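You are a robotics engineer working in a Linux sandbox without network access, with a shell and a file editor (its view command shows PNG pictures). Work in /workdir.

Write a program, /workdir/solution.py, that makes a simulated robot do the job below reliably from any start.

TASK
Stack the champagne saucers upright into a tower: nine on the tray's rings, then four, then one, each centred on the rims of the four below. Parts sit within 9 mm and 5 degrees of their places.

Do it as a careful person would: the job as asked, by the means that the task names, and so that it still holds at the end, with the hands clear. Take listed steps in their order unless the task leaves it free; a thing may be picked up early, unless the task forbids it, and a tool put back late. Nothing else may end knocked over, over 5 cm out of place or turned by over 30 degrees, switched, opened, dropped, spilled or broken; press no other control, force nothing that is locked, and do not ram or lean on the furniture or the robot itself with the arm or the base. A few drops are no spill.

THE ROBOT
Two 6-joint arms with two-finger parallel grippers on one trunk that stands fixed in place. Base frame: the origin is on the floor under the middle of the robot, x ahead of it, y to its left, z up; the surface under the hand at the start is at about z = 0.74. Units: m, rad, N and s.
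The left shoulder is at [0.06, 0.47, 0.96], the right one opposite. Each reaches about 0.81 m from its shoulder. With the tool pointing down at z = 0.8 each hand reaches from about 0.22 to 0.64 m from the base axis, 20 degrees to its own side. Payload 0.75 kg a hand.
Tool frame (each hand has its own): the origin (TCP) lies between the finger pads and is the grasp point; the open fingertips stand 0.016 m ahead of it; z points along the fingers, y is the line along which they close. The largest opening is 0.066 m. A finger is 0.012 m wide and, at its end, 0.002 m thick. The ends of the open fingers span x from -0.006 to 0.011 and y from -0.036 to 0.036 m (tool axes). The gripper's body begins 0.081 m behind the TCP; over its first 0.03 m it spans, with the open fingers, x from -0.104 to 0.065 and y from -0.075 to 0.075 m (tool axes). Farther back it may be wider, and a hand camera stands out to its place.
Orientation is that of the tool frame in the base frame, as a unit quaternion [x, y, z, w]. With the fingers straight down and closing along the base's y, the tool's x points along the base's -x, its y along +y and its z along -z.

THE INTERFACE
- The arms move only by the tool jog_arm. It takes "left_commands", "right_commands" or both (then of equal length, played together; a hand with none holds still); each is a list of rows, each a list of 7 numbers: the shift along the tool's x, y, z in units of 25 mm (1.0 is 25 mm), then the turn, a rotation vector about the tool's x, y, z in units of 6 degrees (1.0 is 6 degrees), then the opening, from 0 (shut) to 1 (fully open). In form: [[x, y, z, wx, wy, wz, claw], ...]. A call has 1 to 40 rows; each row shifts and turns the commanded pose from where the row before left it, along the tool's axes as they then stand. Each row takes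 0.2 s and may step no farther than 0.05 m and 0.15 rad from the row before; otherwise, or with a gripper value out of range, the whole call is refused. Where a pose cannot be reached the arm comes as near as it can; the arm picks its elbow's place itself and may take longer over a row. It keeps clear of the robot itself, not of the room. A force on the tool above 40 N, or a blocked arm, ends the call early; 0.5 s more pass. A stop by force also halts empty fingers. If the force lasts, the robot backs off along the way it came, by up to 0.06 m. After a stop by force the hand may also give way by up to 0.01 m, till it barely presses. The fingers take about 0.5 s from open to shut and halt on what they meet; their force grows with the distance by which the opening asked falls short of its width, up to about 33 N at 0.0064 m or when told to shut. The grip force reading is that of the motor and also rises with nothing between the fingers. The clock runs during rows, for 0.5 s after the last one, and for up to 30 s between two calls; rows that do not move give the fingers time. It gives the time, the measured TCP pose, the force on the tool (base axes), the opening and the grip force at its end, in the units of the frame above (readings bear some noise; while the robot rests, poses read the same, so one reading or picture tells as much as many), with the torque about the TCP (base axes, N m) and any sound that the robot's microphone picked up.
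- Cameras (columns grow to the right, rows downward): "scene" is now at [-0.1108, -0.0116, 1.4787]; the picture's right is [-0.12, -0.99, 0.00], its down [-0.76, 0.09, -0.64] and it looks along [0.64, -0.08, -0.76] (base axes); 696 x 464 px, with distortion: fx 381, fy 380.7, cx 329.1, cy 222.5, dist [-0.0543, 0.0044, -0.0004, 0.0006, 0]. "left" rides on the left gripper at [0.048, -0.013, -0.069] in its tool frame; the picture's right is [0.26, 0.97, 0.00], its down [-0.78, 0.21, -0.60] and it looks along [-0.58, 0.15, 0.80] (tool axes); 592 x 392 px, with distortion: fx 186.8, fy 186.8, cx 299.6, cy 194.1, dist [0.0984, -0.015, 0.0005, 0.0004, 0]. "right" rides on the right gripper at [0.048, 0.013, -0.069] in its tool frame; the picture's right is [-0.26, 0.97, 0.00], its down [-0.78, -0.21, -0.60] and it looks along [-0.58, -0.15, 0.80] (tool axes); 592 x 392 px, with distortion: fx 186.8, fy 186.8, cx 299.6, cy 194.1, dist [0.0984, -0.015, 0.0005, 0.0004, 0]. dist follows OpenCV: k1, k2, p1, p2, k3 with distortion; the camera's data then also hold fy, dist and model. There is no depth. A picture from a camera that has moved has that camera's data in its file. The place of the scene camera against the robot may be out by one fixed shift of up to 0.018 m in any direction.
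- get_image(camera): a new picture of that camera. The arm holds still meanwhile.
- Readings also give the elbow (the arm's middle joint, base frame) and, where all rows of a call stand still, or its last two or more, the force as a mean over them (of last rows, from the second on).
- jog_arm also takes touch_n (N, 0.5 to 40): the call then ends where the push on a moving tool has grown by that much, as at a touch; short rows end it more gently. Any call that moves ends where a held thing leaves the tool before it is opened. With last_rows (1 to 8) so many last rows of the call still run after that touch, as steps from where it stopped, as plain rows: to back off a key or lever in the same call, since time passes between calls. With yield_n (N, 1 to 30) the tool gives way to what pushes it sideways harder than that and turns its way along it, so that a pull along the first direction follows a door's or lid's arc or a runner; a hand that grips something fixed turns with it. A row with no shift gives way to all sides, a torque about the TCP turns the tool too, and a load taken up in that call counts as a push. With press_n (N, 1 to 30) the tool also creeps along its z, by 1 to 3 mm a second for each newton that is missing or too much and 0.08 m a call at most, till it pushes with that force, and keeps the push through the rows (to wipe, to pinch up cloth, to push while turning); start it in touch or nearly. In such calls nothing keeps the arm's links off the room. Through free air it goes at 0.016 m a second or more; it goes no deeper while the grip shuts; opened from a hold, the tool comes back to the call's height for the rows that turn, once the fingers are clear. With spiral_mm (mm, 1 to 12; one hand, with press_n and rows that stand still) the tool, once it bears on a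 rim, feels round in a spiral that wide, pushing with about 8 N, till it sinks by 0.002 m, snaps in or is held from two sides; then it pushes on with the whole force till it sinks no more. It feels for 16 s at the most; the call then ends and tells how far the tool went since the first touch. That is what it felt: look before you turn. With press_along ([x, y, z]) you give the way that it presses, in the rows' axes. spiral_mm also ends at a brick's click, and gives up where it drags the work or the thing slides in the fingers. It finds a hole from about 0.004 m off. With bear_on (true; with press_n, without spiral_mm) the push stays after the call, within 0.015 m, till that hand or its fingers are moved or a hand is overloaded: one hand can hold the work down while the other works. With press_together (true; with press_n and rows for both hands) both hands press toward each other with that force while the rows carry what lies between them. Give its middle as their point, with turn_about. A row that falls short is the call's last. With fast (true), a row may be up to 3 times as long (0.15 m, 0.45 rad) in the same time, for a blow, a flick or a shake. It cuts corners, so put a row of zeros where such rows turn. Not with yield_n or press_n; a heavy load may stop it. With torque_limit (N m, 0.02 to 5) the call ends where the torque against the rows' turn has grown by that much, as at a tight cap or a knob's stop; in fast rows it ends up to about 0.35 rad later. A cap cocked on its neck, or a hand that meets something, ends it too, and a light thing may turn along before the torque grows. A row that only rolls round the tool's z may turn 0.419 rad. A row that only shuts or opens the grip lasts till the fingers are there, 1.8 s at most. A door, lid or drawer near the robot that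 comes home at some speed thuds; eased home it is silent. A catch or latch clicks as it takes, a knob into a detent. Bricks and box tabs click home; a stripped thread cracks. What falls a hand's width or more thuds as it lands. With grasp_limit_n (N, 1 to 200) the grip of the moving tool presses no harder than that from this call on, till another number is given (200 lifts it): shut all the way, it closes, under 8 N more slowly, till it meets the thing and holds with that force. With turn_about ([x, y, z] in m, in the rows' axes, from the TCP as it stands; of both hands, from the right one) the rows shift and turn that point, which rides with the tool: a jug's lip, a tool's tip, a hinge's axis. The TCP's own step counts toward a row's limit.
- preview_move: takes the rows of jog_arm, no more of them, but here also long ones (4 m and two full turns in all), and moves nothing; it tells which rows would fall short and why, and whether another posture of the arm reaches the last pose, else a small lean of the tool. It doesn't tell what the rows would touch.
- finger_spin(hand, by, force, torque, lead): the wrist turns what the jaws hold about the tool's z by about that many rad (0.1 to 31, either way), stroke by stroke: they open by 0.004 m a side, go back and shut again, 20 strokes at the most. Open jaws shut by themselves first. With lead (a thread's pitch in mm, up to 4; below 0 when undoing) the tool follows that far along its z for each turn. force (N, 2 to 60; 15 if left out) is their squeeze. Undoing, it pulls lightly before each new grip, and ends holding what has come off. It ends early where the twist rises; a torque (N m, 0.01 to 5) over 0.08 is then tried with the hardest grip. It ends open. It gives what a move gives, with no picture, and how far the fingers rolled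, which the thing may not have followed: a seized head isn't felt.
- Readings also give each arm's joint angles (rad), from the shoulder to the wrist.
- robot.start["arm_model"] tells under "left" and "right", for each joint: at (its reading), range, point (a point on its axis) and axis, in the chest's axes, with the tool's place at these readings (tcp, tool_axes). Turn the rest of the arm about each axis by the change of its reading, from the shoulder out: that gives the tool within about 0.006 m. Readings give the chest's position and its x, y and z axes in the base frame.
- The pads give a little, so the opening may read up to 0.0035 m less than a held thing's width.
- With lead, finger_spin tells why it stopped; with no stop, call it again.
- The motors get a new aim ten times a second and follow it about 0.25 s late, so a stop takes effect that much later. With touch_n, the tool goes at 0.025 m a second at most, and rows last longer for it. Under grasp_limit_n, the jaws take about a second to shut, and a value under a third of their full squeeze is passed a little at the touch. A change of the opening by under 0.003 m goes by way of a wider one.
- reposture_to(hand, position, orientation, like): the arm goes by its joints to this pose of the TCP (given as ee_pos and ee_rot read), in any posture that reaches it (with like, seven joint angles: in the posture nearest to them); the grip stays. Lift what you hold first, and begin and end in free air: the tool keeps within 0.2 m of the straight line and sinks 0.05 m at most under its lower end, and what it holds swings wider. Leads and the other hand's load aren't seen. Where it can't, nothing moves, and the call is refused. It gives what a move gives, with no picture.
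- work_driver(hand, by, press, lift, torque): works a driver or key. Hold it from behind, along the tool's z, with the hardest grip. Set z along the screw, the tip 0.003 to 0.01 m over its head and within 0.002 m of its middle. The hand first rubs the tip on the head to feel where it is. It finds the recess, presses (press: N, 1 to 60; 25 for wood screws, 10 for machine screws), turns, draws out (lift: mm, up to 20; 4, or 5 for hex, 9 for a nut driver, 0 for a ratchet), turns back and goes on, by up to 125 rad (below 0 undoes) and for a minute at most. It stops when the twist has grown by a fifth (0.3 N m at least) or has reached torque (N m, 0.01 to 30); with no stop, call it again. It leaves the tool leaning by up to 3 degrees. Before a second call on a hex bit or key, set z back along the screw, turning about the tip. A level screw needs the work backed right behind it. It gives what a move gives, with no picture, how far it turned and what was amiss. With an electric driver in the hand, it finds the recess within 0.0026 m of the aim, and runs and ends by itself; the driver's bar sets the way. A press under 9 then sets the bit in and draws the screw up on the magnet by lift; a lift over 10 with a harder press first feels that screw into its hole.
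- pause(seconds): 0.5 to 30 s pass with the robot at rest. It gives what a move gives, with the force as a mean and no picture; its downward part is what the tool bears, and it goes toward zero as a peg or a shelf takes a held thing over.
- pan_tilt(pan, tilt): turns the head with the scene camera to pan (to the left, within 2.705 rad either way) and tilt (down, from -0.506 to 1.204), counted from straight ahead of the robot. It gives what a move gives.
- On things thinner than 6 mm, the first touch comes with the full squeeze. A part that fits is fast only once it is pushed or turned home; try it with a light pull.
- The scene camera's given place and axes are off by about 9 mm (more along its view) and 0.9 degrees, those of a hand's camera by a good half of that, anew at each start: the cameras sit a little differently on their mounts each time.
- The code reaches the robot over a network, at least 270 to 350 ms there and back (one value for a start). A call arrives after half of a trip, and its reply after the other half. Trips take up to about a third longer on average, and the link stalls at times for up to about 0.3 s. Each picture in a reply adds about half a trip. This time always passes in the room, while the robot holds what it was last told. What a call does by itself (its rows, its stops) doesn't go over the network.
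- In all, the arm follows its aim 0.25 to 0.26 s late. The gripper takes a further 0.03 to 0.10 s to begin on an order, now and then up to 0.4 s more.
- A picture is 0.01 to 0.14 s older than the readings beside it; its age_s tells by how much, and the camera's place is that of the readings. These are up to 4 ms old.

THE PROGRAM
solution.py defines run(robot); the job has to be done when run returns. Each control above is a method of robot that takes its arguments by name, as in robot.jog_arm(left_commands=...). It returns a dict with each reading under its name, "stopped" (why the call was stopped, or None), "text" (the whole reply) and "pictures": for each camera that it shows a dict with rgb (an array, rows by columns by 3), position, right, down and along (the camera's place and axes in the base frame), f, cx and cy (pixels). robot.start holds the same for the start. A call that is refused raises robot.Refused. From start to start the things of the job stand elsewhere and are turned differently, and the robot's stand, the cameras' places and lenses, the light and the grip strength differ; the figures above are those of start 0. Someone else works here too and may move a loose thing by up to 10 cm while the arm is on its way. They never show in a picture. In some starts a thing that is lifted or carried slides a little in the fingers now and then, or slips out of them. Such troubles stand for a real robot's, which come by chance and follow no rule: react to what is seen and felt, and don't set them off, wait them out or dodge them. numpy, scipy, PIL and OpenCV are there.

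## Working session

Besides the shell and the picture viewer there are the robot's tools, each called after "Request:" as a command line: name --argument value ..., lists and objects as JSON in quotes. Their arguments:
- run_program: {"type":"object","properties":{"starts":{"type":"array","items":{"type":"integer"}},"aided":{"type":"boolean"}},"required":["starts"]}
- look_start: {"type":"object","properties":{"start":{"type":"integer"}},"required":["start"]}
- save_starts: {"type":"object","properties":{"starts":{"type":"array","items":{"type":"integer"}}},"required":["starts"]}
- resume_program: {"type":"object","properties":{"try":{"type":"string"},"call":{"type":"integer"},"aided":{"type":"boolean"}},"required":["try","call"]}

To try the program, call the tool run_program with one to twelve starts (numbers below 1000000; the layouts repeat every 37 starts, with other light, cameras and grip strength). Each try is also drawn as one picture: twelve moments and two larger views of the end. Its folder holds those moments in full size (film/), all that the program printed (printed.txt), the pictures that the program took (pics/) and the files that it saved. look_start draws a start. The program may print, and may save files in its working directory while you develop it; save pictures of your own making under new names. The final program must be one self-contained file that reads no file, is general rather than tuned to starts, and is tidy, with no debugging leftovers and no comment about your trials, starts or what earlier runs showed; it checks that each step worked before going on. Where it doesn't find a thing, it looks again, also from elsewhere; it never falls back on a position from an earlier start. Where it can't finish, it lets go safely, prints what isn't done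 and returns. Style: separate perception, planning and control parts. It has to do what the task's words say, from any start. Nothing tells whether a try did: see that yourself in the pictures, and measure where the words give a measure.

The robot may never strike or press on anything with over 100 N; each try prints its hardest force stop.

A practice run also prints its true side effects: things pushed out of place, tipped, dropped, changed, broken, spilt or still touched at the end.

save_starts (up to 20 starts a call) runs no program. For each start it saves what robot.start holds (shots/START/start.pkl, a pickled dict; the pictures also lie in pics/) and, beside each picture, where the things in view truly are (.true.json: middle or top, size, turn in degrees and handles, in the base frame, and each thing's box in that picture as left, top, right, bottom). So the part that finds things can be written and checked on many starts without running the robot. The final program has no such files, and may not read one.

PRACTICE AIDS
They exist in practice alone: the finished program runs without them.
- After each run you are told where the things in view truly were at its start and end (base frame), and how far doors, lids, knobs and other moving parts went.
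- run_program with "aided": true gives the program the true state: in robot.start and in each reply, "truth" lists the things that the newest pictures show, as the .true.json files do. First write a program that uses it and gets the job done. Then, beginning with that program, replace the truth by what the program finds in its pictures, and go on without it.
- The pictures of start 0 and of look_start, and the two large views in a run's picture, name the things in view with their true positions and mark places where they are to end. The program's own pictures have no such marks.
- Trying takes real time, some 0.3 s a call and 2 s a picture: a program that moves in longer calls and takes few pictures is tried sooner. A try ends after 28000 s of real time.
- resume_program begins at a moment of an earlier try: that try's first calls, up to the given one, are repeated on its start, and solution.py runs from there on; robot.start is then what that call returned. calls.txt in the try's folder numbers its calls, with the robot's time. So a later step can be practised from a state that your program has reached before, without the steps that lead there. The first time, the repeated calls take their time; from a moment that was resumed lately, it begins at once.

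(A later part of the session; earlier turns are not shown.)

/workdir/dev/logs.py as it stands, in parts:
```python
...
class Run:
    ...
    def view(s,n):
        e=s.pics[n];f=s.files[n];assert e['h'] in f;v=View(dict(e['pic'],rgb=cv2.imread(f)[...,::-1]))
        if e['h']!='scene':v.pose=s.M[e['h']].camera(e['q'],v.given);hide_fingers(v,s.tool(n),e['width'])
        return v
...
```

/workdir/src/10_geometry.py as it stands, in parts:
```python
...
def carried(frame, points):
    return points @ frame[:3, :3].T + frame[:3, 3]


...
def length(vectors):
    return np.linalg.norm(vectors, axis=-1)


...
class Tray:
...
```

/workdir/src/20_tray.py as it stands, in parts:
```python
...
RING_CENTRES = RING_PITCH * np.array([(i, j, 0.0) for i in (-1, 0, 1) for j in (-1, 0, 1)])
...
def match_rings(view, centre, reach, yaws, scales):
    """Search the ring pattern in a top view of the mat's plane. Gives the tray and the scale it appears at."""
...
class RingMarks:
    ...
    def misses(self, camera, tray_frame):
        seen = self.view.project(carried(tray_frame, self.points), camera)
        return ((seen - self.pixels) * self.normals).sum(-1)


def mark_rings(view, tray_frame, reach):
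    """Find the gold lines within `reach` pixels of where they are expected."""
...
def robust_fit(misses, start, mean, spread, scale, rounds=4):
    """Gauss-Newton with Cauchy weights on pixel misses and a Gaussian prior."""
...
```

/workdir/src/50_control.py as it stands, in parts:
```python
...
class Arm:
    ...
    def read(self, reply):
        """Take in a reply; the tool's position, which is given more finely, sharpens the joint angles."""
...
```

Request:
run_program --starts '[49,50,51,52,55,56,59,60,62,63,64,65]'

```text
start 49: the program ran to its end; ended at 908 s after 399 calls; force stops 0; side effects: none; picture: runs/014_start49/film.png
truly, at the start (base frame, m): tower tray middle [0.398, -0.022, 0.747], turned -91.0 degrees; champagne saucer middle [0.261, 0.21, 0.79], turned -90.0 degrees; champagne saucer middle [0.41, 0.199, 0.79], turned 2.0 degrees; champagne saucer middle [0.52, 0.196, 0.79], turned -91.0 degrees; champagne saucer middle [0.635, 0.212, 0.79], turned 151.0 degrees; champagne saucer middle [0.278, 0.343, 0.79], turned 66.0 degrees; champagne saucer middle [0.4, 0.305, 0.79], turned -99.0 degrees; champagne saucer middle [0.508, 0.303, 0.79], turned -172.0 degrees; champagne saucer middle [0.288, -0.238, 0.79], turned -77.0 degrees; champagne saucer middle [0.401, -0.251, 0.79], turned -89.0 degrees; champagne saucer middle [0.514, -0.232, 0.79], turned -90.0 degrees; champagne saucer middle [0.642, 0.016, 0.79], turned 107.0 degrees; champagne saucer middle [0.407, -0.385, 0.79], turned -77.0 degrees; champagne saucer middle [0.629, -0.223, 0.79], turned -122.0 degrees; champagne saucer middle [0.577, -0.384, 0.79], turned 106.0 degrees; light switch rocker middle [0.684, -0.35, 1.193], turned to 7.0 degrees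 (shut -7.0, open 7.0)
truly, at the end (base frame, m): tower tray middle [0.398, -0.022, 0.747], turned -91.0 degrees; champagne saucer middle [0.485, 0.063, 0.795], turned 173.0 degrees; champagne saucer middle [0.355, -0.064, 0.895], turned -55.0 degrees; champagne saucer middle [0.442, 0.022, 0.895], turned -125.0 degrees; champagne saucer middle [0.312, -0.109, 0.795], turned 107.0 degrees; champagne saucer middle [0.311, -0.022, 0.795], turned -69.0 degrees; champagne saucer middle [0.484, -0.023, 0.795], turned 45.0 degrees; champagne saucer middle [0.354, 0.022, 0.895], turned 120.0 degrees; champagne saucer middle [0.4, 0.063, 0.795], turned 28.0 degrees; champagne saucer middle [0.483, -0.113, 0.795], turned 37.0 degrees; champagne saucer middle [0.44, -0.067, 0.895], turned -39.0 degrees; champagne saucer middle [0.396, -0.106, 0.795], turned 128.0 degrees; champagne saucer middle [0.313, 0.066, 0.795], turned 64.0 degrees; champagne saucer middle [0.397, -0.022, 0.795], turned -104.0 degrees; champagne saucer middle [0.398, -0.023, 0.995], turned 164.0 degrees; light switch rocker middle [0.684, -0.35, 1.193], turned to 7.0 degrees (shut -7.0, open 7.0)
truly, parts that move: light switch rocker turns from -7 (shut) to 7 (open) degrees: 7 at the start, 7 to 7 on the way, 7 at the end
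survey 40 30 30 16
59:3 79:2 While carrying: the tray has been moved
100:0 Looking again: the saucer had to be put back
survey 143 32 30 15
162:2 182:2 202:1 223:2 242:0 262:1 281:1 [1 1 0 3 2 1 2 2 1] 306:0 Looking again: the saucer is no longer where it was
survey 315 38 37 12
334:1 354:1 373:1 [1 1 1 0] 395:1 [1] The tower stands; the farthest saucer is seen 3 mm off its place.
real 1635 cpu 143 calls 399 sim 908

start 50: the program ran to its end; ended at 740 s after 340 calls; force stops 0; side effects: none; picture: runs/014_start50/film.png
truly, at the start (base frame, m): tower tray middle [0.396, 0.019, 0.747], turned -89.0 degrees; champagne saucer middle [0.279, 0.232, 0.79], turned -90.0 degrees; champagne saucer middle [0.445, 0.234, 0.79], turned -90.0 degrees; champagne saucer middle [0.617, 0.215, 0.79], turned 166.0 degrees; champagne saucer middle [0.628, -0.043, 0.79], turned -91.0 degrees; champagne saucer middle [0.308, 0.333, 0.79], turned 85.0 degrees; champagne saucer middle [0.417, 0.339, 0.79], turned -87.0 degrees; champagne saucer middle [0.596, 0.333, 0.79], turned 116.0 degrees; champagne saucer middle [0.284, -0.189, 0.79], turned -85.0 degrees; champagne saucer middle [0.4, -0.245, 0.79], turned 163.0 degrees; champagne saucer middle [0.518, -0.198, 0.79], turned -91.0 degrees; champagne saucer middle [0.64, -0.215, 0.79], turned 91.0 degrees; champagne saucer middle [0.266, -0.338, 0.79], turned 78.0 degrees; champagne saucer middle [0.405, -0.358, 0.79], turned 91.0 degrees; champagne saucer middle [0.551, -0.33, 0.79], turned 64.0 degrees; light switch rocker middle [0.684, -0.3, 1.193], turned to 7.0 degrees (shut -7.0, open 7.0)
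truly, at the end (base frame, m): tower tray middle [0.396, 0.019, 0.747], turned -89.0 degrees; champagne saucer middle [0.311, -0.067, 0.795], turned 155.0 degrees; champagne saucer middle [0.439, -0.023, 0.895], turned -139.0 degrees; champagne saucer middle [0.438, 0.063, 0.895], turned 133.0 degrees; champagne saucer middle [0.393, 0.106, 0.795], turned -99.0 degrees; champagne saucer middle [0.48, 0.109, 0.795], turned -38.0 degrees; champagne saucer middle [0.396, -0.068, 0.795], turned 133.0 degrees; champagne saucer middle [0.396, 0.02, 0.995], turned 88.0 degrees; champagne saucer middle [0.481, 0.021, 0.795], turned 11.0 degrees; champagne saucer middle [0.308, 0.017, 0.795], turned -132.0 degrees; champagne saucer middle [0.352, 0.061, 0.895], turned -31.0 degrees; champagne saucer middle [0.484, -0.065, 0.795], turned 169.0 degrees; champagne saucer middle [0.395, 0.019, 0.795], turned -144.0 degrees; champagne saucer middle [0.305, 0.103, 0.795], turned -120.0 degrees; champagne saucer middle [0.354, -0.026, 0.895], turned 137.0 degrees; light switch rocker middle [0.684, -0.3, 1.193], turned to 7.0 degrees (shut -7.0, open 7.0)
truly, parts that move: light switch rocker turns from -7 (shut) to 7 (open) degrees: 7 at the start, 7 to 7 on the way, 7 at the end
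survey 40 28 27 13
59:1 78:1 98:1 119:2 139:0 159:0 179:2 200:1 222:1 [1 1 2 2 0 0 1 1 1] 245:1 Looking again: the saucer is no longer where it was
survey 253 32 28 16
272:1 295:2 314:1 [1 2 1 1] 337:1 [1] The tower stands; the farthest saucer is seen 2 mm off its place.
real 1316 cpu 126 calls 340 sim 740

start 51: the program ran to its end; ended at 733 s after 326 calls; force stops 0; side effects: none; picture: runs/014_start51/film.png
truly, at the start (base frame, m): tower tray middle [0.42, 0.01, 0.747], turned -90.0 degrees; champagne saucer middle [0.271, 0.261, 0.79], turned -83.0 degrees; champagne saucer middle [0.396, 0.218, 0.79], turned -80.0 degrees; champagne saucer middle [0.522, 0.245, 0.79], turned -92.0 degrees; champagne saucer middle [0.634, 0.198, 0.79], turned -152.0 degrees; champagne saucer middle [0.306, 0.378, 0.79], turned -36.0 degrees; champagne saucer middle [0.464, 0.364, 0.79], turned -97.0 degrees; champagne saucer middle [0.602, 0.367, 0.79], turned 141.0 degrees; champagne saucer middle [0.29, -0.205, 0.79], turned 80.0 degrees; champagne saucer middle [0.395, -0.217, 0.79], turned -89.0 degrees; champagne saucer middle [0.494, -0.257, 0.79], turned -90.0 degrees; champagne saucer middle [0.64, -0.036, 0.79], turned -12.0 degrees; champagne saucer middle [0.292, -0.323, 0.79], turned 0.0 degrees; champagne saucer middle [0.393, -0.323, 0.79], turned 2.0 degrees; champagne saucer middle [0.602, -0.317, 0.79], turned 21.0 degrees; light switch rocker middle [0.684, -0.3, 1.193], turned to 7.0 degrees (shut -7.0, open 7.0)
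truly, at the end (base frame, m): tower tray middle [0.42, 0.01, 0.747], turned -90.0 degrees; champagne saucer middle [0.509, 0.096, 0.795], turned -142.0 degrees; champagne saucer middle [0.332, -0.077, 0.795], turned -143.0 degrees; champagne saucer middle [0.42, 0.011, 0.995], turned -137.0 degrees; champagne saucer middle [0.42, -0.078, 0.795], turned -171.0 degrees; champagne saucer middle [0.506, 0.011, 0.795], turned -169.0 degrees; champagne saucer middle [0.463, 0.053, 0.895], turned -163.0 degrees; champagne saucer middle [0.376, -0.034, 0.895], turned 116.0 degrees; champagne saucer middle [0.419, 0.011, 0.795], turned -170.0 degrees; champagne saucer middle [0.335, 0.01, 0.795], turned -30.0 degrees; champagne saucer middle [0.464, -0.034, 0.895], turned -45.0 degrees; champagne saucer middle [0.421, 0.096, 0.795], turned -20.0 degrees; champagne saucer middle [0.333, 0.095, 0.795], turned 138.0 degrees; champagne saucer middle [0.506, -0.077, 0.795], turned 157.0 degrees; champagne saucer middle [0.377, 0.052, 0.895], turned 50.0 degrees; light switch rocker middle [0.684, -0.3, 1.193], turned to 7.0 degrees (shut -7.0, open 7.0)
truly, parts that move: light switch rocker turns from -7 (shut) to 7 (open) degrees: 7 at the start, 7 to 7 on the way, 7 at the end
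survey 41 33 29 16
61:1 80:0 101:3 120:1 140:3 162:1 181:1 200:2 220:2 [2 2 1 3 1 1 0 1 3] 243:1 263:1 282:1 302:1 [1 1 1 1] 323:0 [0] The tower stands; the farthest saucer is seen 3 mm off its place.
real 1306 cpu 126 calls 326 sim 733

start 52: the program ran to its end; ended at 721 s after 335 calls; force stops 0; side effects: none; picture: runs/014_start52/film.png
truly, at the start (base frame, m): tower tray middle [0.41, 0.049, 0.747], turned -88.0 degrees; champagne saucer middle [0.292, 0.278, 0.79], turned -91.0 degrees; champagne saucer middle [0.415, 0.278, 0.79], turned -72.0 degrees; champagne saucer middle [0.625, 0.143, 0.79], turned 86.0 degrees; champagne saucer middle [0.61, 0.271, 0.79], turned -35.0 degrees; champagne saucer middle [0.274, 0.409, 0.79], turned 15.0 degrees; champagne saucer middle [0.432, 0.402, 0.79], turned 164.0 degrees; champagne saucer middle [0.61, 0.403, 0.79], turned 20.0 degrees; champagne saucer middle [0.288, -0.163, 0.79], turned -90.0 degrees; champagne saucer middle [0.4, -0.169, 0.79], turned -94.0 degrees; champagne saucer middle [0.505, -0.182, 0.79], turned -87.0 degrees; champagne saucer middle [0.633, -0.071, 0.79], turned -113.0 degrees; champagne saucer middle [0.294, -0.285, 0.79], turned -41.0 degrees; champagne saucer middle [0.485, -0.315, 0.79], turned 147.0 degrees; champagne saucer middle [0.633, -0.229, 0.79], turned -94.0 degrees; light switch rocker middle [0.684, -0.25, 1.193], turned to 7.0 degrees (shut -7.0, open 7.0)
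truly, at the end (base frame, m): tower tray middle [0.41, 0.049, 0.747], turned -88.0 degrees; champagne saucer middle [0.327, -0.038, 0.795], turned 129.0 degrees; champagne saucer middle [0.412, -0.036, 0.795], turned -143.0 degrees; champagne saucer middle [0.41, 0.049, 0.795], turned 103.0 degrees; champagne saucer middle [0.451, 0.095, 0.895], turned -44.0 degrees; champagne saucer middle [0.492, 0.14, 0.795], turned -122.0 degrees; champagne saucer middle [0.406, 0.136, 0.795], turned 55.0 degrees; champagne saucer middle [0.366, 0.092, 0.895], turned 7.0 degrees; champagne saucer middle [0.41, 0.051, 0.995], turned -65.0 degrees; champagne saucer middle [0.455, 0.007, 0.895], turned -52.0 degrees; champagne saucer middle [0.368, 0.004, 0.895], turned -45.0 degrees; champagne saucer middle [0.497, 0.053, 0.795], turned -106.0 degrees; champagne saucer middle [0.322, 0.044, 0.795], turned 90.0 degrees; champagne saucer middle [0.32, 0.131, 0.795], turned -123.0 degrees; champagne saucer middle [0.499, -0.033, 0.795], turned -89.0 degrees; light switch rocker middle [0.684, -0.25, 1.193], turned to 7.0 degrees (shut -7.0, open 7.0)
truly, parts that move: light switch rocker turns from -7 (shut) to 7 (open) degrees: 7 at the start, 7 to 7 on the way, 7 at the end
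survey 41 32 28 13
61:1 84:1 106:1 126:1 147:1 166:1 185:1 205:1 224:1 [1 1 1 1 1 1 2 1 1] 247:1 268:1 288:1 308:0 [0 1 1 1] 331:1 [1] The tower stands; the farthest saucer is seen 2 mm off its place.
real 1279 cpu 123 calls 335 sim 721

start 55: the program ran to its end; ended at 854 s after 387 calls; force stops 0; side effects: none; picture: runs/014_start55/film.png
truly, at the start (base frame, m): tower tray middle [0.398, -0.035, 0.747], turned -87.0 degrees; champagne saucer middle [0.269, 0.185, 0.79], turned -95.0 degrees; champagne saucer middle [0.394, 0.191, 0.79], turned -91.0 degrees; champagne saucer middle [0.516, 0.188, 0.79], turned -100.0 degrees; champagne saucer middle [0.635, 0.134, 0.79], turned -147.0 degrees; champagne saucer middle [0.313, 0.307, 0.79], turned -73.0 degrees; champagne saucer middle [0.467, 0.308, 0.79], turned -88.0 degrees; champagne saucer middle [0.582, 0.309, 0.79], turned -3.0 degrees; champagne saucer middle [0.281, -0.296, 0.79], turned -90.0 degrees; champagne saucer middle [0.391, -0.259, 0.79], turned -88.0 degrees; champagne saucer middle [0.517, -0.256, 0.79], turned -88.0 degrees; champagne saucer middle [0.631, -0.156, 0.79], turned 34.0 degrees; champagne saucer middle [0.27, -0.417, 0.79], turned -179.0 degrees; champagne saucer middle [0.387, -0.388, 0.79], turned -94.0 degrees; champagne saucer middle [0.66, -0.328, 0.79], turned 70.0 degrees
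truly, at the end (base frame, m): tower tray middle [0.398, -0.035, 0.747], turned -87.0 degrees; champagne saucer middle [0.31, -0.04, 0.795], turned 164.0 degrees; champagne saucer middle [0.396, -0.034, 0.795], turned -141.0 degrees; champagne saucer middle [0.357, -0.079, 0.895], turned -147.0 degrees; champagne saucer middle [0.44, 0.011, 0.895], turned -163.0 degrees; champagne saucer middle [0.315, -0.128, 0.795], turned 145.0 degrees; champagne saucer middle [0.48, 0.055, 0.795], turned -142.0 degrees; champagne saucer middle [0.351, 0.006, 0.895], turned -56.0 degrees; champagne saucer middle [0.307, 0.046, 0.795], turned 65.0 degrees; champagne saucer middle [0.488, -0.118, 0.795], turned -44.0 degrees; champagne saucer middle [0.444, -0.077, 0.895], turned -35.0 degrees; champagne saucer middle [0.399, -0.036, 0.995], turned 55.0 degrees; champagne saucer middle [0.395, 0.051, 0.795], turned -13.0 degrees; champagne saucer middle [0.484, -0.031, 0.795], turned 48.0 degrees; champagne saucer middle [0.402, -0.122, 0.795], turned 63.0 degrees
truly, parts that move: light switch rocker turns from -7 (shut) to 7 (open) degrees: 7 at the start, 7 to 7 on the way, 7 at the end
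survey 41 31 30 14
62:2 81:2 101:1 120:2 143:1 162:1 Looking again: the saucer is no longer where it was
survey 170 32 29 13
190:1 210:5 FIX (0, -1.0, -1.0) 231:6 FIX (0, -1.0, -1.0) 250:4 270:1 [4 1 1 1 2 1 2 2 1] 298:1 318:1 341:1 361:2 [1 2 1 1] 383:2 [2] The tower stands; the farthest saucer is seen 4 mm off its place.
real 1594 cpu 144 calls 387 sim 854

start 56: the program ran to its end; ended at 717 s after 327 calls; force stops 0; side effects: none; picture: runs/014_start56/film.png
truly, at the start (base frame, m): tower tray middle [0.41, -0.042, 0.747], turned -93.0 degrees; champagne saucer middle [0.278, 0.183, 0.79], turned -77.0 degrees; champagne saucer middle [0.395, 0.188, 0.79], turned -108.0 degrees; champagne saucer middle [0.506, 0.192, 0.79], turned -83.0 degrees; champagne saucer middle [0.625, 0.204, 0.79], turned -84.0 degrees; champagne saucer middle [0.275, 0.312, 0.79], turned -93.0 degrees; champagne saucer middle [0.484, 0.322, 0.79], turned -91.0 degrees; champagne saucer middle [0.603, 0.309, 0.79], turned 5.0 degrees; champagne saucer middle [0.275, -0.26, 0.79], turned -103.0 degrees; champagne saucer middle [0.41, -0.255, 0.79], turned -87.0 degrees; champagne saucer middle [0.546, -0.263, 0.79], turned -99.0 degrees; champagne saucer middle [0.629, -0.113, 0.79], turned 74.0 degrees; champagne saucer middle [0.311, -0.37, 0.79], turned 82.0 degrees; champagne saucer middle [0.457, -0.387, 0.79], turned -79.0 degrees; champagne saucer middle [0.597, -0.418, 0.79], turned -154.0 degrees; light switch rocker middle [0.684, -0.35, 1.193], turned to 7.0 degrees (shut -7.0, open 7.0)
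truly, at the end (base frame, m): tower tray middle [0.41, -0.042, 0.747], turned -93.0 degrees; champagne saucer middle [0.499, 0.041, 0.795], turned -110.0 degrees; champagne saucer middle [0.324, -0.035, 0.795], turned -157.0 degrees; champagne saucer middle [0.363, -0.081, 0.895], turned -125.0 degrees; champagne saucer middle [0.408, -0.041, 0.795], turned -82.0 degrees; champagne saucer middle [0.317, -0.122, 0.795], turned 126.0 degrees; champagne saucer middle [0.455, 0.0, 0.895], turned -148.0 degrees; champagne saucer middle [0.37, 0.005, 0.895], turned -15.0 degrees; champagne saucer middle [0.495, -0.046, 0.795], turned 10.0 degrees; champagne saucer middle [0.491, -0.133, 0.795], turned -49.0 degrees; champagne saucer middle [0.451, -0.087, 0.895], turned -48.0 degrees; champagne saucer middle [0.405, -0.127, 0.795], turned 51.0 degrees; champagne saucer middle [0.328, 0.049, 0.795], turned -118.0 degrees; champagne saucer middle [0.412, 0.044, 0.795], turned 66.0 degrees; champagne saucer middle [0.411, -0.042, 0.995], turned -140.0 degrees; light switch rocker middle [0.684, -0.35, 1.193], turned to 7.0 degrees (shut -7.0, open 7.0)
truly, parts that move: light switch rocker turns from -7 (shut) to 7 (open) degrees: 7 at the start, 7 to 7 on the way, 7 at the end
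survey 41 33 31 14
62:1 81:2 100:1 120:2 139:1 160:2 179:0 198:1 219:1 [0 1 1 1 2 2 2 1 1] 242:0 262:0 281:1 300:1 [1 1 0 0] 323:1 [1] The tower stands; the farthest saucer is seen 2 mm off its place.
real 1289 cpu 125 calls 327 sim 717

start 59: the program ran to its end; ended at 731 s after 335 calls; force stops 0; side effects: none; picture: runs/014_start59/film.png
truly, at the start (base frame, m): tower tray middle [0.42, -0.04, 0.747], turned -90.0 degrees; champagne saucer middle [0.278, 0.181, 0.79], turned -78.0 degrees; champagne saucer middle [0.404, 0.185, 0.79], turned -99.0 degrees; champagne saucer middle [0.509, 0.17, 0.79], turned -90.0 degrees; champagne saucer middle [0.633, 0.113, 0.79], turned -17.0 degrees; champagne saucer middle [0.302, 0.313, 0.79], turned -100.0 degrees; champagne saucer middle [0.441, 0.307, 0.79], turned -97.0 degrees; champagne saucer middle [0.568, 0.287, 0.79], turned -176.0 degrees; champagne saucer middle [0.297, -0.246, 0.79], turned -84.0 degrees; champagne saucer middle [0.635, -0.106, 0.79], turned -165.0 degrees; champagne saucer middle [0.633, 0.001, 0.79], turned 174.0 degrees; champagne saucer middle [0.55, -0.265, 0.79], turned 54.0 degrees; champagne saucer middle [0.298, -0.388, 0.79], turned 74.0 degrees; champagne saucer middle [0.415, -0.264, 0.79], turned -83.0 degrees; champagne saucer middle [0.636, -0.403, 0.79], turned -171.0 degrees; light switch rocker middle [0.684, -0.35, 1.193], turned to 7.0 degrees (shut -7.0, open 7.0)
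truly, at the end (base frame, m): tower tray middle [0.42, -0.04, 0.747], turned -90.0 degrees; champagne saucer middle [0.422, -0.042, 0.995], turned -112.0 degrees; champagne saucer middle [0.421, -0.038, 0.795], turned -141.0 degrees; champagne saucer middle [0.464, 0.004, 0.895], turned -124.0 degrees; champagne saucer middle [0.378, -0.082, 0.895], turned -47.0 degrees; champagne saucer middle [0.332, -0.039, 0.795], turned 120.0 degrees; champagne saucer middle [0.333, -0.125, 0.795], turned 165.0 degrees; champagne saucer middle [0.377, 0.005, 0.895], turned 128.0 degrees; champagne saucer middle [0.506, -0.039, 0.795], turned 35.0 degrees; champagne saucer middle [0.508, 0.047, 0.795], turned -142.0 degrees; champagne saucer middle [0.42, -0.124, 0.795], turned 177.0 degrees; champagne saucer middle [0.466, -0.085, 0.895], turned 89.0 degrees; champagne saucer middle [0.332, 0.046, 0.795], turned -122.0 degrees; champagne saucer middle [0.507, -0.125, 0.795], turned -67.0 degrees; champagne saucer middle [0.419, 0.046, 0.795], turned -150.0 degrees; light switch rocker middle [0.684, -0.35, 1.193], turned to 7.0 degrees (shut -7.0, open 7.0)
truly, parts that move: light switch rocker turns from -7 (shut) to 7 (open) degrees: 7 at the start, 7 to 7 on the way, 7 at the end
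survey 41 33 32 13
61:1 83:2 102:2 123:1 142:2 164:2 184:2 204:2 225:3 [2 2 3 1 2 2 2 2 1] 246:1 268:1 288:1 308:1 [1 1 1 1] 331:2 [2] The tower stands; the farthest saucer is seen 3 mm off its place.
real 1275 cpu 123 calls 335 sim 731

start 60: the program ran to its end; ended at 760 s after 356 calls; force stops 0; side effects: none; picture: runs/014_start60/film.png
truly, at the start (base frame, m): tower tray middle [0.386, -0.047, 0.747], turned -93.0 degrees; champagne saucer middle [0.282, 0.172, 0.79], turned -83.0 degrees; champagne saucer middle [0.404, 0.172, 0.79], turned -97.0 degrees; champagne saucer middle [0.554, 0.196, 0.79], turned -97.0 degrees; champagne saucer middle [0.627, 0.002, 0.79], turned 126.0 degrees; champagne saucer middle [0.284, 0.299, 0.79], turned -103.0 degrees; champagne saucer middle [0.402, 0.31, 0.79], turned 3.0 degrees; champagne saucer middle [0.579, 0.321, 0.79], turned 104.0 degrees; champagne saucer middle [0.272, -0.26, 0.79], turned -86.0 degrees; champagne saucer middle [0.386, -0.272, 0.79], turned -94.0 degrees; champagne saucer middle [0.525, -0.279, 0.79], turned -88.0 degrees; champagne saucer middle [0.631, -0.252, 0.79], turned -88.0 degrees; champagne saucer middle [0.27, -0.379, 0.79], turned -77.0 degrees; champagne saucer middle [0.475, -0.389, 0.79], turned 71.0 degrees; champagne saucer middle [0.608, -0.408, 0.79], turned -81.0 degrees
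truly, at the end (base frame, m): tower tray middle [0.386, -0.047, 0.747], turned -93.0 degrees; champagne saucer middle [0.384, -0.048, 0.995], turned -108.0 degrees; champagne saucer middle [0.301, -0.044, 0.795], turned -148.0 degrees; champagne saucer middle [0.339, -0.087, 0.895], turned -138.0 degrees; champagne saucer middle [0.382, -0.136, 0.795], turned 138.0 degrees; champagne saucer middle [0.294, -0.131, 0.795], turned 127.0 degrees; champagne saucer middle [0.387, -0.05, 0.795], turned -70.0 degrees; champagne saucer middle [0.345, -0.002, 0.895], turned 60.0 degrees; champagne saucer middle [0.389, 0.038, 0.795], turned 29.0 degrees; champagne saucer middle [0.466, -0.138, 0.795], turned -21.0 degrees; champagne saucer middle [0.431, -0.006, 0.895], turned -16.0 degrees; champagne saucer middle [0.474, 0.035, 0.795], turned -76.0 degrees; champagne saucer middle [0.303, 0.042, 0.795], turned 78.0 degrees; champagne saucer middle [0.47, -0.052, 0.795], turned 151.0 degrees; champagne saucer middle [0.426, -0.093, 0.895], turned -74.0 degrees
truly, parts that move: light switch rocker turns from -7 (shut) to 7 (open) degrees: 7 at the start, 7 to 7 on the way, 7 at the end
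survey 41 30 29 18
60:2 81:2 101:2 121:3 140:4 161:1 181:1 201:5 FIX (0, -1.0, -1.0) 220:3 239:2 [3 2 1 3 4 1 2 2 2] Looking again: the saucer is no longer where it was
survey 252 32 26 13
271:2 290:0 311:1 330:1 [1 1 0 2] 352:1 [1] The tower stands; the farthest saucer is seen 4 mm off its place.
real 1407 cpu 139 calls 356 sim 760

start 62: the program ran to its end; ended at 758 s after 349 calls; force stops 0; side effects: none; picture: runs/014_start62/film.png
truly, at the start (base frame, m): tower tray middle [0.403, -0.092, 0.747], turned -88.0 degrees; champagne saucer middle [0.278, 0.127, 0.79], turned -87.0 degrees; champagne saucer middle [0.386, 0.128, 0.79], turned -75.0 degrees; champagne saucer middle [0.516, 0.14, 0.79], turned 176.0 degrees; champagne saucer middle [0.633, 0.11, 0.79], turned 87.0 degrees; champagne saucer middle [0.309, 0.249, 0.79], turned -165.0 degrees; champagne saucer middle [0.436, 0.244, 0.79], turned 180.0 degrees; champagne saucer middle [0.572, 0.261, 0.79], turned -47.0 degrees; champagne saucer middle [0.272, -0.319, 0.79], turned -82.0 degrees; champagne saucer middle [0.402, -0.309, 0.79], turned -94.0 degrees; champagne saucer middle [0.517, -0.32, 0.79], turned -92.0 degrees; champagne saucer middle [0.623, -0.309, 0.79], turned -90.0 degrees; champagne saucer middle [0.273, -0.446, 0.79], turned -94.0 degrees; champagne saucer middle [0.506, -0.427, 0.79], turned -82.0 degrees; champagne saucer middle [0.644, -0.42, 0.79], turned 134.0 degrees
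truly, at the end (base frame, m): tower tray middle [0.403, -0.092, 0.747], turned -88.0 degrees; champagne saucer middle [0.446, -0.133, 0.895], turned -127.0 degrees; champagne saucer middle [0.311, -0.009, 0.795], turned -106.0 degrees; champagne saucer middle [0.357, -0.052, 0.895], turned 139.0 degrees; champagne saucer middle [0.398, -0.007, 0.795], turned 72.0 degrees; champagne saucer middle [0.406, -0.094, 0.795], turned 76.0 degrees; champagne saucer middle [0.316, -0.097, 0.795], turned 110.0 degrees; champagne saucer middle [0.445, -0.047, 0.895], turned -108.0 degrees; champagne saucer middle [0.492, -0.176, 0.795], turned 14.0 degrees; champagne saucer middle [0.322, -0.182, 0.795], turned -67.0 degrees; champagne saucer middle [0.361, -0.138, 0.895], turned -38.0 degrees; champagne saucer middle [0.486, -0.003, 0.795], turned -78.0 degrees; champagne saucer middle [0.488, -0.089, 0.795], turned 57.0 degrees; champagne saucer middle [0.402, -0.093, 0.995], turned -24.0 degrees; champagne saucer middle [0.405, -0.177, 0.795], turned 110.0 degrees; light switch rocker middle [0.684, -0.4, 1.193], turned to 7.0 degrees (shut -7.0, open 7.0)
truly, parts that move: light switch rocker turns from -7 (shut) to 7 (open) degrees: 7 at the start, 7 to 7 on the way, 7 at the end
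survey 41 32 30 14
60:1 79:1 98:1 119:1 141:4 162:1 181:1 200:2 220:3 [3 2 1 1 4 1 1 1 1] 244:2 264:0 283:1 304:1 [1 1 0 2] 326:5 FIX (2, 0.0, 0.0) 345:1 [1] The tower stands; the farthest saucer is seen 4 mm off its place.
real 1460 cpu 131 calls 349 sim 758

start 63: the program ran to its end; ended at 741 s after 337 calls; force stops 0; side effects: none; picture: runs/014_start63/film.png
truly, at the start (base frame, m): tower tray middle [0.415, -0.039, 0.747], turned -90.0 degrees; champagne saucer middle [0.273, 0.169, 0.79], turned -92.0 degrees; champagne saucer middle [0.401, 0.188, 0.79], turned -92.0 degrees; champagne saucer middle [0.518, 0.178, 0.79], turned -101.0 degrees; champagne saucer middle [0.659, 0.089, 0.79], turned -59.0 degrees; champagne saucer middle [0.295, 0.276, 0.79], turned -103.0 degrees; champagne saucer middle [0.452, 0.292, 0.79], turned -86.0 degrees; champagne saucer middle [0.575, 0.323, 0.79], turned -18.0 degrees; champagne saucer middle [0.274, -0.27, 0.79], turned -74.0 degrees; champagne saucer middle [0.436, -0.252, 0.79], turned -94.0 degrees; champagne saucer middle [0.592, -0.256, 0.79], turned -142.0 degrees; champagne saucer middle [0.636, -0.065, 0.79], turned 100.0 degrees; champagne saucer middle [0.334, -0.4, 0.79], turned -109.0 degrees; champagne saucer middle [0.5, -0.382, 0.79], turned 10.0 degrees; champagne saucer middle [0.61, -0.398, 0.79], turned 89.0 degrees
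truly, at the end (base frame, m): tower tray middle [0.415, -0.039, 0.747], turned -90.0 degrees; champagne saucer middle [0.501, -0.125, 0.795], turned -149.0 degrees; champagne saucer middle [0.33, -0.04, 0.795], turned -149.0 degrees; champagne saucer middle [0.457, 0.004, 0.895], turned -124.0 degrees; champagne saucer middle [0.416, -0.126, 0.795], turned -73.0 degrees; champagne saucer middle [0.33, -0.128, 0.795], turned 115.0 degrees; champagne saucer middle [0.414, -0.04, 0.795], turned 172.0 degrees; champagne saucer middle [0.371, 0.005, 0.895], turned -76.0 degrees; champagne saucer middle [0.417, 0.049, 0.795], turned 41.0 degrees; champagne saucer middle [0.328, 0.048, 0.795], turned -26.0 degrees; champagne saucer middle [0.415, -0.038, 0.995], turned -115.0 degrees; champagne saucer middle [0.501, 0.048, 0.795], turned 104.0 degrees; champagne saucer middle [0.501, -0.038, 0.795], turned 26.0 degrees; champagne saucer middle [0.371, -0.082, 0.895], turned 84.0 degrees; champagne saucer middle [0.458, -0.081, 0.895], turned 125.0 degrees; light switch rocker middle [0.684, -0.35, 1.193], turned to 7.0 degrees (shut -7.0, open 7.0)
truly, parts that move: light switch rocker turns from -7 (shut) to 7 (open) degrees: 7 at the start, 7 to 7 on the way, 7 at the end
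survey 41 34 32 14
60:0 81:2 102:1 124:2 143:1 163:3 183:2 203:2 222:3 [2 3 2 1 1 3 1 2 1] 252:1 273:1 292:2 312:1 [1 2 1 1] 333:2 [2] The tower stands; the farthest saucer is seen 3 mm off its place.
real 1285 cpu 124 calls 337 sim 741

start 64: the program ran to its end; ended at 737 s after 334 calls; force stops 0; side effects: none; picture: runs/014_start64/film.png
truly, at the start (base frame, m): tower tray middle [0.398, -0.093, 0.747], turned -94.0 degrees; champagne saucer middle [0.276, 0.125, 0.79], turned -97.0 degrees; champagne saucer middle [0.462, 0.129, 0.79], turned 170.0 degrees; champagne saucer middle [0.601, 0.136, 0.79], turned -113.0 degrees; champagne saucer middle [0.63, -0.123, 0.79], turned 43.0 degrees; champagne saucer middle [0.311, 0.237, 0.79], turned 86.0 degrees; champagne saucer middle [0.422, 0.264, 0.79], turned -87.0 degrees; champagne saucer middle [0.568, 0.259, 0.79], turned 72.0 degrees; champagne saucer middle [0.276, -0.318, 0.79], turned -73.0 degrees; champagne saucer middle [0.399, -0.315, 0.79], turned -87.0 degrees; champagne saucer middle [0.504, -0.324, 0.79], turned -98.0 degrees; champagne saucer middle [0.627, -0.337, 0.79], turned -88.0 degrees; champagne saucer middle [0.289, -0.438, 0.79], turned 81.0 degrees; champagne saucer middle [0.497, -0.465, 0.79], turned -94.0 degrees; champagne saucer middle [0.631, -0.463, 0.79], turned -171.0 degrees; light switch rocker middle [0.684, -0.4, 1.193], turned to 7.0 degrees (shut -7.0, open 7.0)
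truly, at the end (base frame, m): tower tray middle [0.398, -0.093, 0.747], turned -94.0 degrees; champagne saucer middle [0.437, -0.14, 0.895], turned -151.0 degrees; champagne saucer middle [0.489, -0.012, 0.795], turned 146.0 degrees; champagne saucer middle [0.357, -0.047, 0.895], turned -137.0 degrees; champagne saucer middle [0.39, -0.18, 0.795], turned 30.0 degrees; champagne saucer middle [0.403, -0.008, 0.795], turned -12.0 degrees; champagne saucer middle [0.4, -0.095, 0.795], turned -169.0 degrees; champagne saucer middle [0.313, -0.089, 0.795], turned 13.0 degrees; champagne saucer middle [0.396, -0.092, 0.995], turned 25.0 degrees; champagne saucer middle [0.482, -0.099, 0.795], turned -31.0 degrees; champagne saucer middle [0.443, -0.054, 0.895], turned -57.0 degrees; champagne saucer middle [0.317, -0.002, 0.795], turned -99.0 degrees; champagne saucer middle [0.477, -0.187, 0.795], turned -174.0 degrees; champagne saucer middle [0.353, -0.135, 0.895], turned -14.0 degrees; champagne saucer middle [0.304, -0.174, 0.795], turned 157.0 degrees; light switch rocker middle [0.684, -0.4, 1.193], turned to 7.0 degrees (shut -7.0, open 7.0)
truly, parts that move: light switch rocker turns from -7 (shut) to 7 (open) degrees: 7 at the start, 7 to 7 on the way, 7 at the end
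survey 40 30 27 15
61:1 81:3 101:1 121:1 140:4 162:2 182:1 201:1 221:3 [1 3 1 2 4 1 0 3 1] 246:1 265:1 285:2 305:2 [2 2 1 1] 330:1 [1] The tower stands; the farthest saucer is seen 4 mm off its place.
real 1299 cpu 122 calls 334 sim 736

start 65: the program ran to its end; ended at 759 s after 343 calls; force stops 0; side effects: none; picture: runs/014_start65/film.png
truly, at the start (base frame, m): tower tray middle [0.382, -0.073, 0.747], turned -179.0 degrees; champagne saucer middle [0.258, 0.133, 0.79], turned -90.0 degrees; champagne saucer middle [0.397, 0.13, 0.79], turned -90.0 degrees; champagne saucer middle [0.499, 0.139, 0.79], turned -93.0 degrees; champagne saucer middle [0.597, 0.204, 0.79], turned -90.0 degrees; champagne saucer middle [0.352, 0.25, 0.79], turned -66.0 degrees; champagne saucer middle [0.616, 0.067, 0.79], turned -95.0 degrees; champagne saucer middle [0.494, 0.242, 0.79], turned 85.0 degrees; champagne saucer middle [0.264, -0.306, 0.79], turned -94.0 degrees; champagne saucer middle [0.391, -0.28, 0.79], turned -90.0 degrees; champagne saucer middle [0.579, -0.292, 0.79], turned -109.0 degrees; champagne saucer middle [0.608, -0.154, 0.79], turned -3.0 degrees; champagne saucer middle [0.311, -0.433, 0.79], turned -169.0 degrees; champagne saucer middle [0.442, -0.411, 0.79], turned -121.0 degrees; champagne saucer middle [0.556, -0.406, 0.79], turned 89.0 degrees; light switch rocker middle [0.684, -0.4, 1.193], turned to 7.0 degrees (shut -7.0, open 7.0)
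truly, at the end (base frame, m): tower tray middle [0.382, -0.073, 0.747], turned -179.0 degrees; champagne saucer middle [0.381, -0.073, 0.995], turned -155.0 degrees; champagne saucer middle [0.382, -0.072, 0.795], turned -118.0 degrees; champagne saucer middle [0.296, 0.01, 0.795], turned -120.0 degrees; champagne saucer middle [0.425, -0.028, 0.895], turned -103.0 degrees; champagne saucer middle [0.296, -0.074, 0.795], turned -177.0 degrees; champagne saucer middle [0.297, -0.159, 0.795], turned -125.0 degrees; champagne saucer middle [0.338, -0.03, 0.895], turned 36.0 degrees; champagne saucer middle [0.469, -0.073, 0.795], turned 14.0 degrees; champagne saucer middle [0.382, 0.015, 0.795], turned 21.0 degrees; champagne saucer middle [0.341, -0.117, 0.895], turned -82.0 degrees; champagne saucer middle [0.467, 0.013, 0.795], turned 12.0 degrees; champagne saucer middle [0.47, -0.159, 0.795], turned -57.0 degrees; champagne saucer middle [0.425, -0.117, 0.895], turned -3.0 degrees; champagne saucer middle [0.383, -0.161, 0.795], turned 115.0 degrees; light switch rocker middle [0.684, -0.4, 1.193], turned to 7.0 degrees (shut -7.0, open 7.0)
truly, parts that move: light switch rocker turns from -7 (shut) to 7 (open) degrees: 7 at the start, 7 to 7 on the way, 7 at the end
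survey 42 26 25 13
61:1 81:1 102:2 122:1 141:1 Looking again: the saucer is no longer where it was
survey 150 27 26 13
169:2 190:3 209:2 229:2 [2 2 2 1 2 1 1 1 2] 256:0 276:1 296:2 317:1 [2 1 1 0] 340:1 [1] The tower stands; the farthest saucer is seen 2 mm off its place.
real 1387 cpu 136 calls 343 sim 759
```

```bash
cd /workdir && ls runs/014_start49 runs/014_start49/film; head -c 600 runs/014_start49/*.txt | head -40; cat tmp/m2.txt tmp/m3.txt | grep -v "stacked 14" | sort | uniq -c | sort -rn | head -20;  cat tmp/m2.txt tmp/m3.txt | grep -c "stacked 14"
```

```text
runs/014_start49:
calls.txt
film
film.png
log.pkl
pics
printed.txt
solution.py

runs/014_start49/film:
00_0s.png
01_45s.png
02_85s.png
03_104s.png
04_162s.png
05_236s.png
06_319s.png
07_441s.png
08_612s.png
09_716s.png
10_806s.png
11_908s.png
==> runs/014_start49/calls.txt <==
1 1.6 s reposture_to
2 3.2 s reposture_to
3 3.6 s get_image
4 10.5 s jog_arm
5 10.8 s get_image
6 15.1 s jog_arm
7 15.5 s get_image
8 19.2 s jog_arm
9 19.5 s get_image
10 23.6 s jog_arm
11 23.9 s get_image
12 31.1 s jog_arm
13 31.4 s get_image
14 35.0 s jog_arm
15 35.2 s get_image
16 39.7 s jog_arm
17 40.0 s get_image
18 44.5 s jog_arm
19 44.8 s get_image
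20 49.9 s jog_arm
21 56.7 s jog_arm
22 57.0 s get_image
23 62.3 s jog_arm
24 62.7 s get_image
25 66.2 s jog_arm
26 66.5 s get_image
27 70.7 s jog_arm
28 71.1 s get_image
29 79.4 s jog_arm
30 79.7 s get_image
31 84.6 s jog_arm
32 84.9 s get_im
==> runs/014_start49/printed.txt <==
survey 40 30 30 16
59:3 79:2 While carrying: the tray has been moved
100:0 Looking again: the saucer had to be put back
survey 143 32 30 15
162:2 182:2 202:1 223:2 242:0 262:1 281:1 [1 1 0 3 2 1 2 2 1] 306:0 Looking again: the saucer is no longer where it was
survey 315 38 37 12
    107 Looking again: the saucer is no longer where it was
     13 Looking again: no saucer is known that can be brought to the tower
      6 While carrying: the hand has no room at the saucer's place
      2 Looking again: the saucer had to be put back
      1 Traceback (most recent call last):
      1 GiveUp: too many steps went wrong
      1 142 stacked 13 err 116.1 moved [ 0.703 -0.041  0.84 ] calls 239 rows 1756 pics 125 worst (np.float64(0.0157), 68, 'settle') maxx 0.708 wall 0.756 15
      1   File "/workdir/src/60_job.py", line 315, in build
      1   File "/workdir/dev/mock.py", line 55, in <module>
      1     raise GiveUp("too many steps went wrong")
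      1     J=Job(R);R.job=J;J.build();J.mover.park()
      1                      ~~~~~~~^^
      1 
106
```

View /workdir/runs/014_start49/film.png

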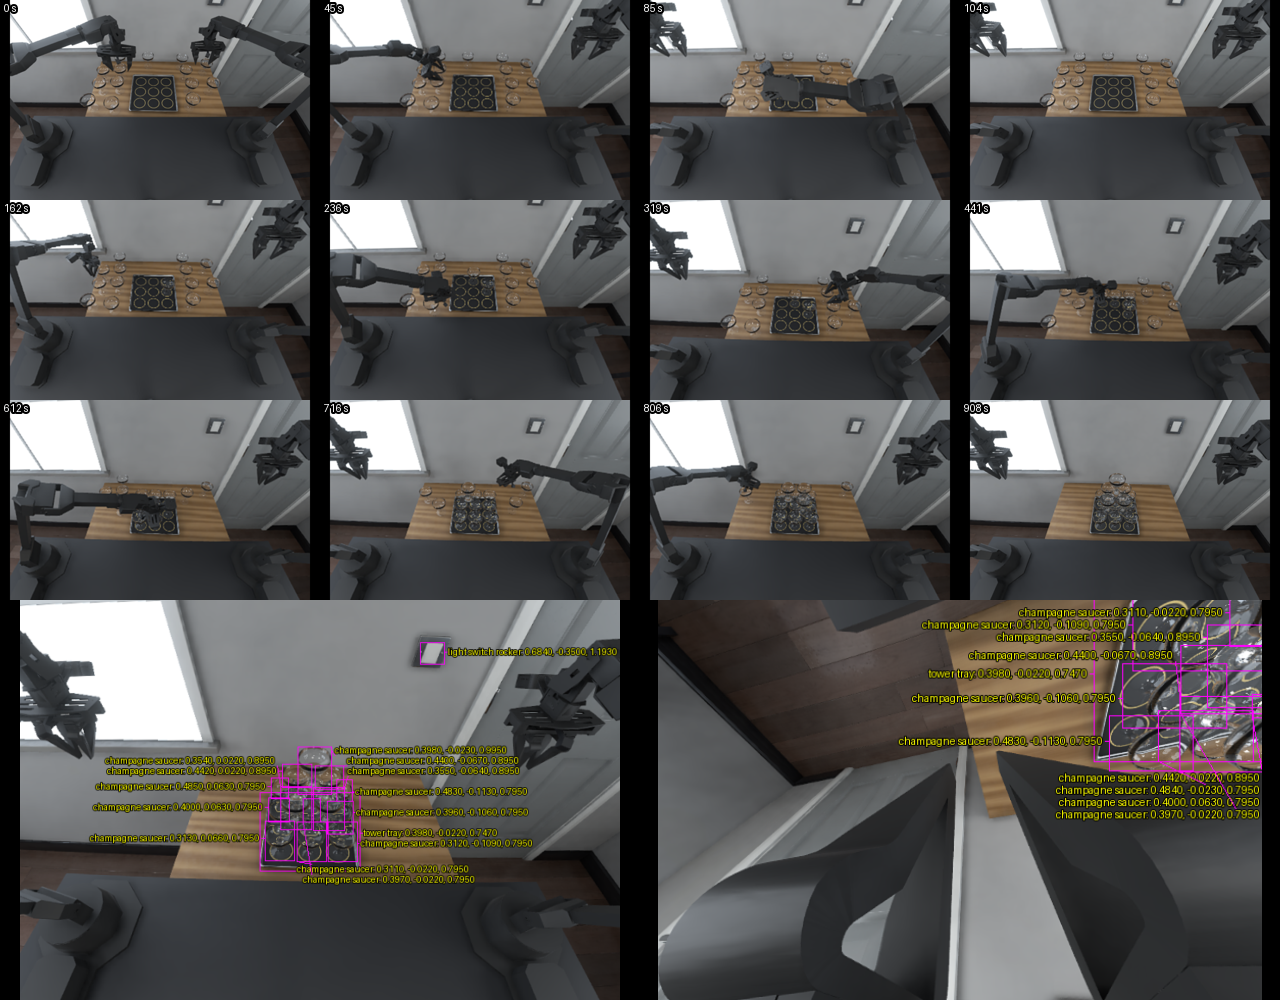

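```bash
cd /workdir && cat > dev/g3.py <<'E'
exec(open('/workdir/dev/logs.py').read())
def ag(view,place):return (np.abs(mark_rings(view, place.frame, 3).misses(view.pose, place.frame)) < 1.5).sum()
def refine(view,found):
    for reach in (7,5,3):
        marks, values = mark_rings(view, found.frame, reach), np.array([found.x, found.y, found.yaw])
        found = Tray(*robust_fit(lambda v: marks.misses(view.pose, Tray(*v).frame), values, values,[0.01, 0.01, 0.05], reach / 4))
    return found
def far(a,b):return length(carried(a.frame, RING_CENTRES) - carried(b.frame, RING_CENTRES)).max()
rows=[]
for d in sorted(glob.glob('/workdir/runs/014*')):
  R=Run(os.path.basename(d));puts=[e['n'] for e in R.L if e['k']=='put']
  for n,e in R.pics.items():
    if 'check_hold' in e['by'] and n<puts[2]:
        v=R.view(n);a=ag(v,R.tray);loc=refine(v,R.tray)
        f,_=match_rings(v,(R.tray.x,R.tray.y),.11,R.tray.yaw+np.radians(np.arange(-24,25,3)),(1.,));f=refine(v,f)
        rows.append((R.n,n,a,ag(v,loc),round(far(loc,R.tray)*1e3),ag(v,f),round(far(f,R.tray)*1e3)))
print(len(rows));print([tuple(map(int,r)) for r in rows if r[2]<=60])
E
python dev/g3.py
```

```text
109
[(49, 48, 0, 0, 0, 0, 142), (49, 50, 1, 4, 11, 7, 128), (49, 54, 30, 34, 1, 38, 121), (49, 67, 0, 0, 0, 0, 194), (49, 87, 18, 75, 3, 75, 86), (49, 89, 21, 80, 3, 80, 86), (49, 91, 23, 80, 3, 80, 86), (49, 95, 13, 67, 3, 67, 87), (50, 67, 0, 0, 0, 0, 122), (50, 69, 15, 14, 10, 21, 93), (50, 73, 29, 35, 1, 35, 86), (50, 87, 0, 0, 0, 0, 196), (51, 50, 12, 12, 0, 12, 170), (51, 52, 1, 1, 5, 11, 73), (51, 56, 31, 34, 2, 35, 123), (51, 69, 0, 0, 0, 0, 160), (51, 89, 11, 14, 1, 14, 86), (51, 91, 53, 54, 0, 55, 86), (52, 51, 40, 40, 1, 41, 121), (52, 70, 0, 0, 0, 0, 205), (52, 93, 43, 55, 2, 55, 84), (55, 49, 0, 0, 0, 0,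 205), (55, 90, 5, 7, 2, 7, 158), (56, 49, 0, 0, 0, 0, 96), (56, 51, 4, 4, 2, 5, 152), (56, 55, 7, 20, 2, 21, 122), (56, 89, 10, 27, 2, 27, 83), (59, 49, 12, 13, 1, 13, 134), (59, 51, 0, 0, 0, 6, 63), (59, 55, 34, 40, 2, 41, 123), (59, 91, 16, 17, 2, 18, 87), (60, 49, 14, 14, 1, 14, 134), (60, 69, 0, 0, 0, 0, 165), (60, 89, 46, 46, 0, 46, 0), (60, 91, 17, 18, 1, 19, 121), (60, 95, 34, 35, 0, 35, 85), (62, 49, 0, 0, 0, 0, 205), (62, 68, 6, 7, 1, 7, 86), (62, 87, 5, 11, 14, 12, 107), (62, 89, 12, 12, 1, 13, 148), (62, 93, 36, 37, 0, 35, 121), (63, 49, 0, 0, 0, 4, 183), (63, 68, 0, 0, 0, 0, 205), (63, 70, 60, 61, 1, 61, 86), (63, 89, 10, 12, 1, 13, 157), (63, 91, 1, 3, 1, 5, 156), (63, 95, 13, 19, 2, 19, 122), (64, 48, 0, 0, 0, 0, 147), (65, 50, 0, 0, 0, 0, 205), (65, 69, 0, 0, 0, 0, 86), (65, 89, 12, 13, 1, 13, 86), (65, 91, 14, 15, 1, 15, 150), (65, 95, 35, 37, 1, 37, 121)]
```

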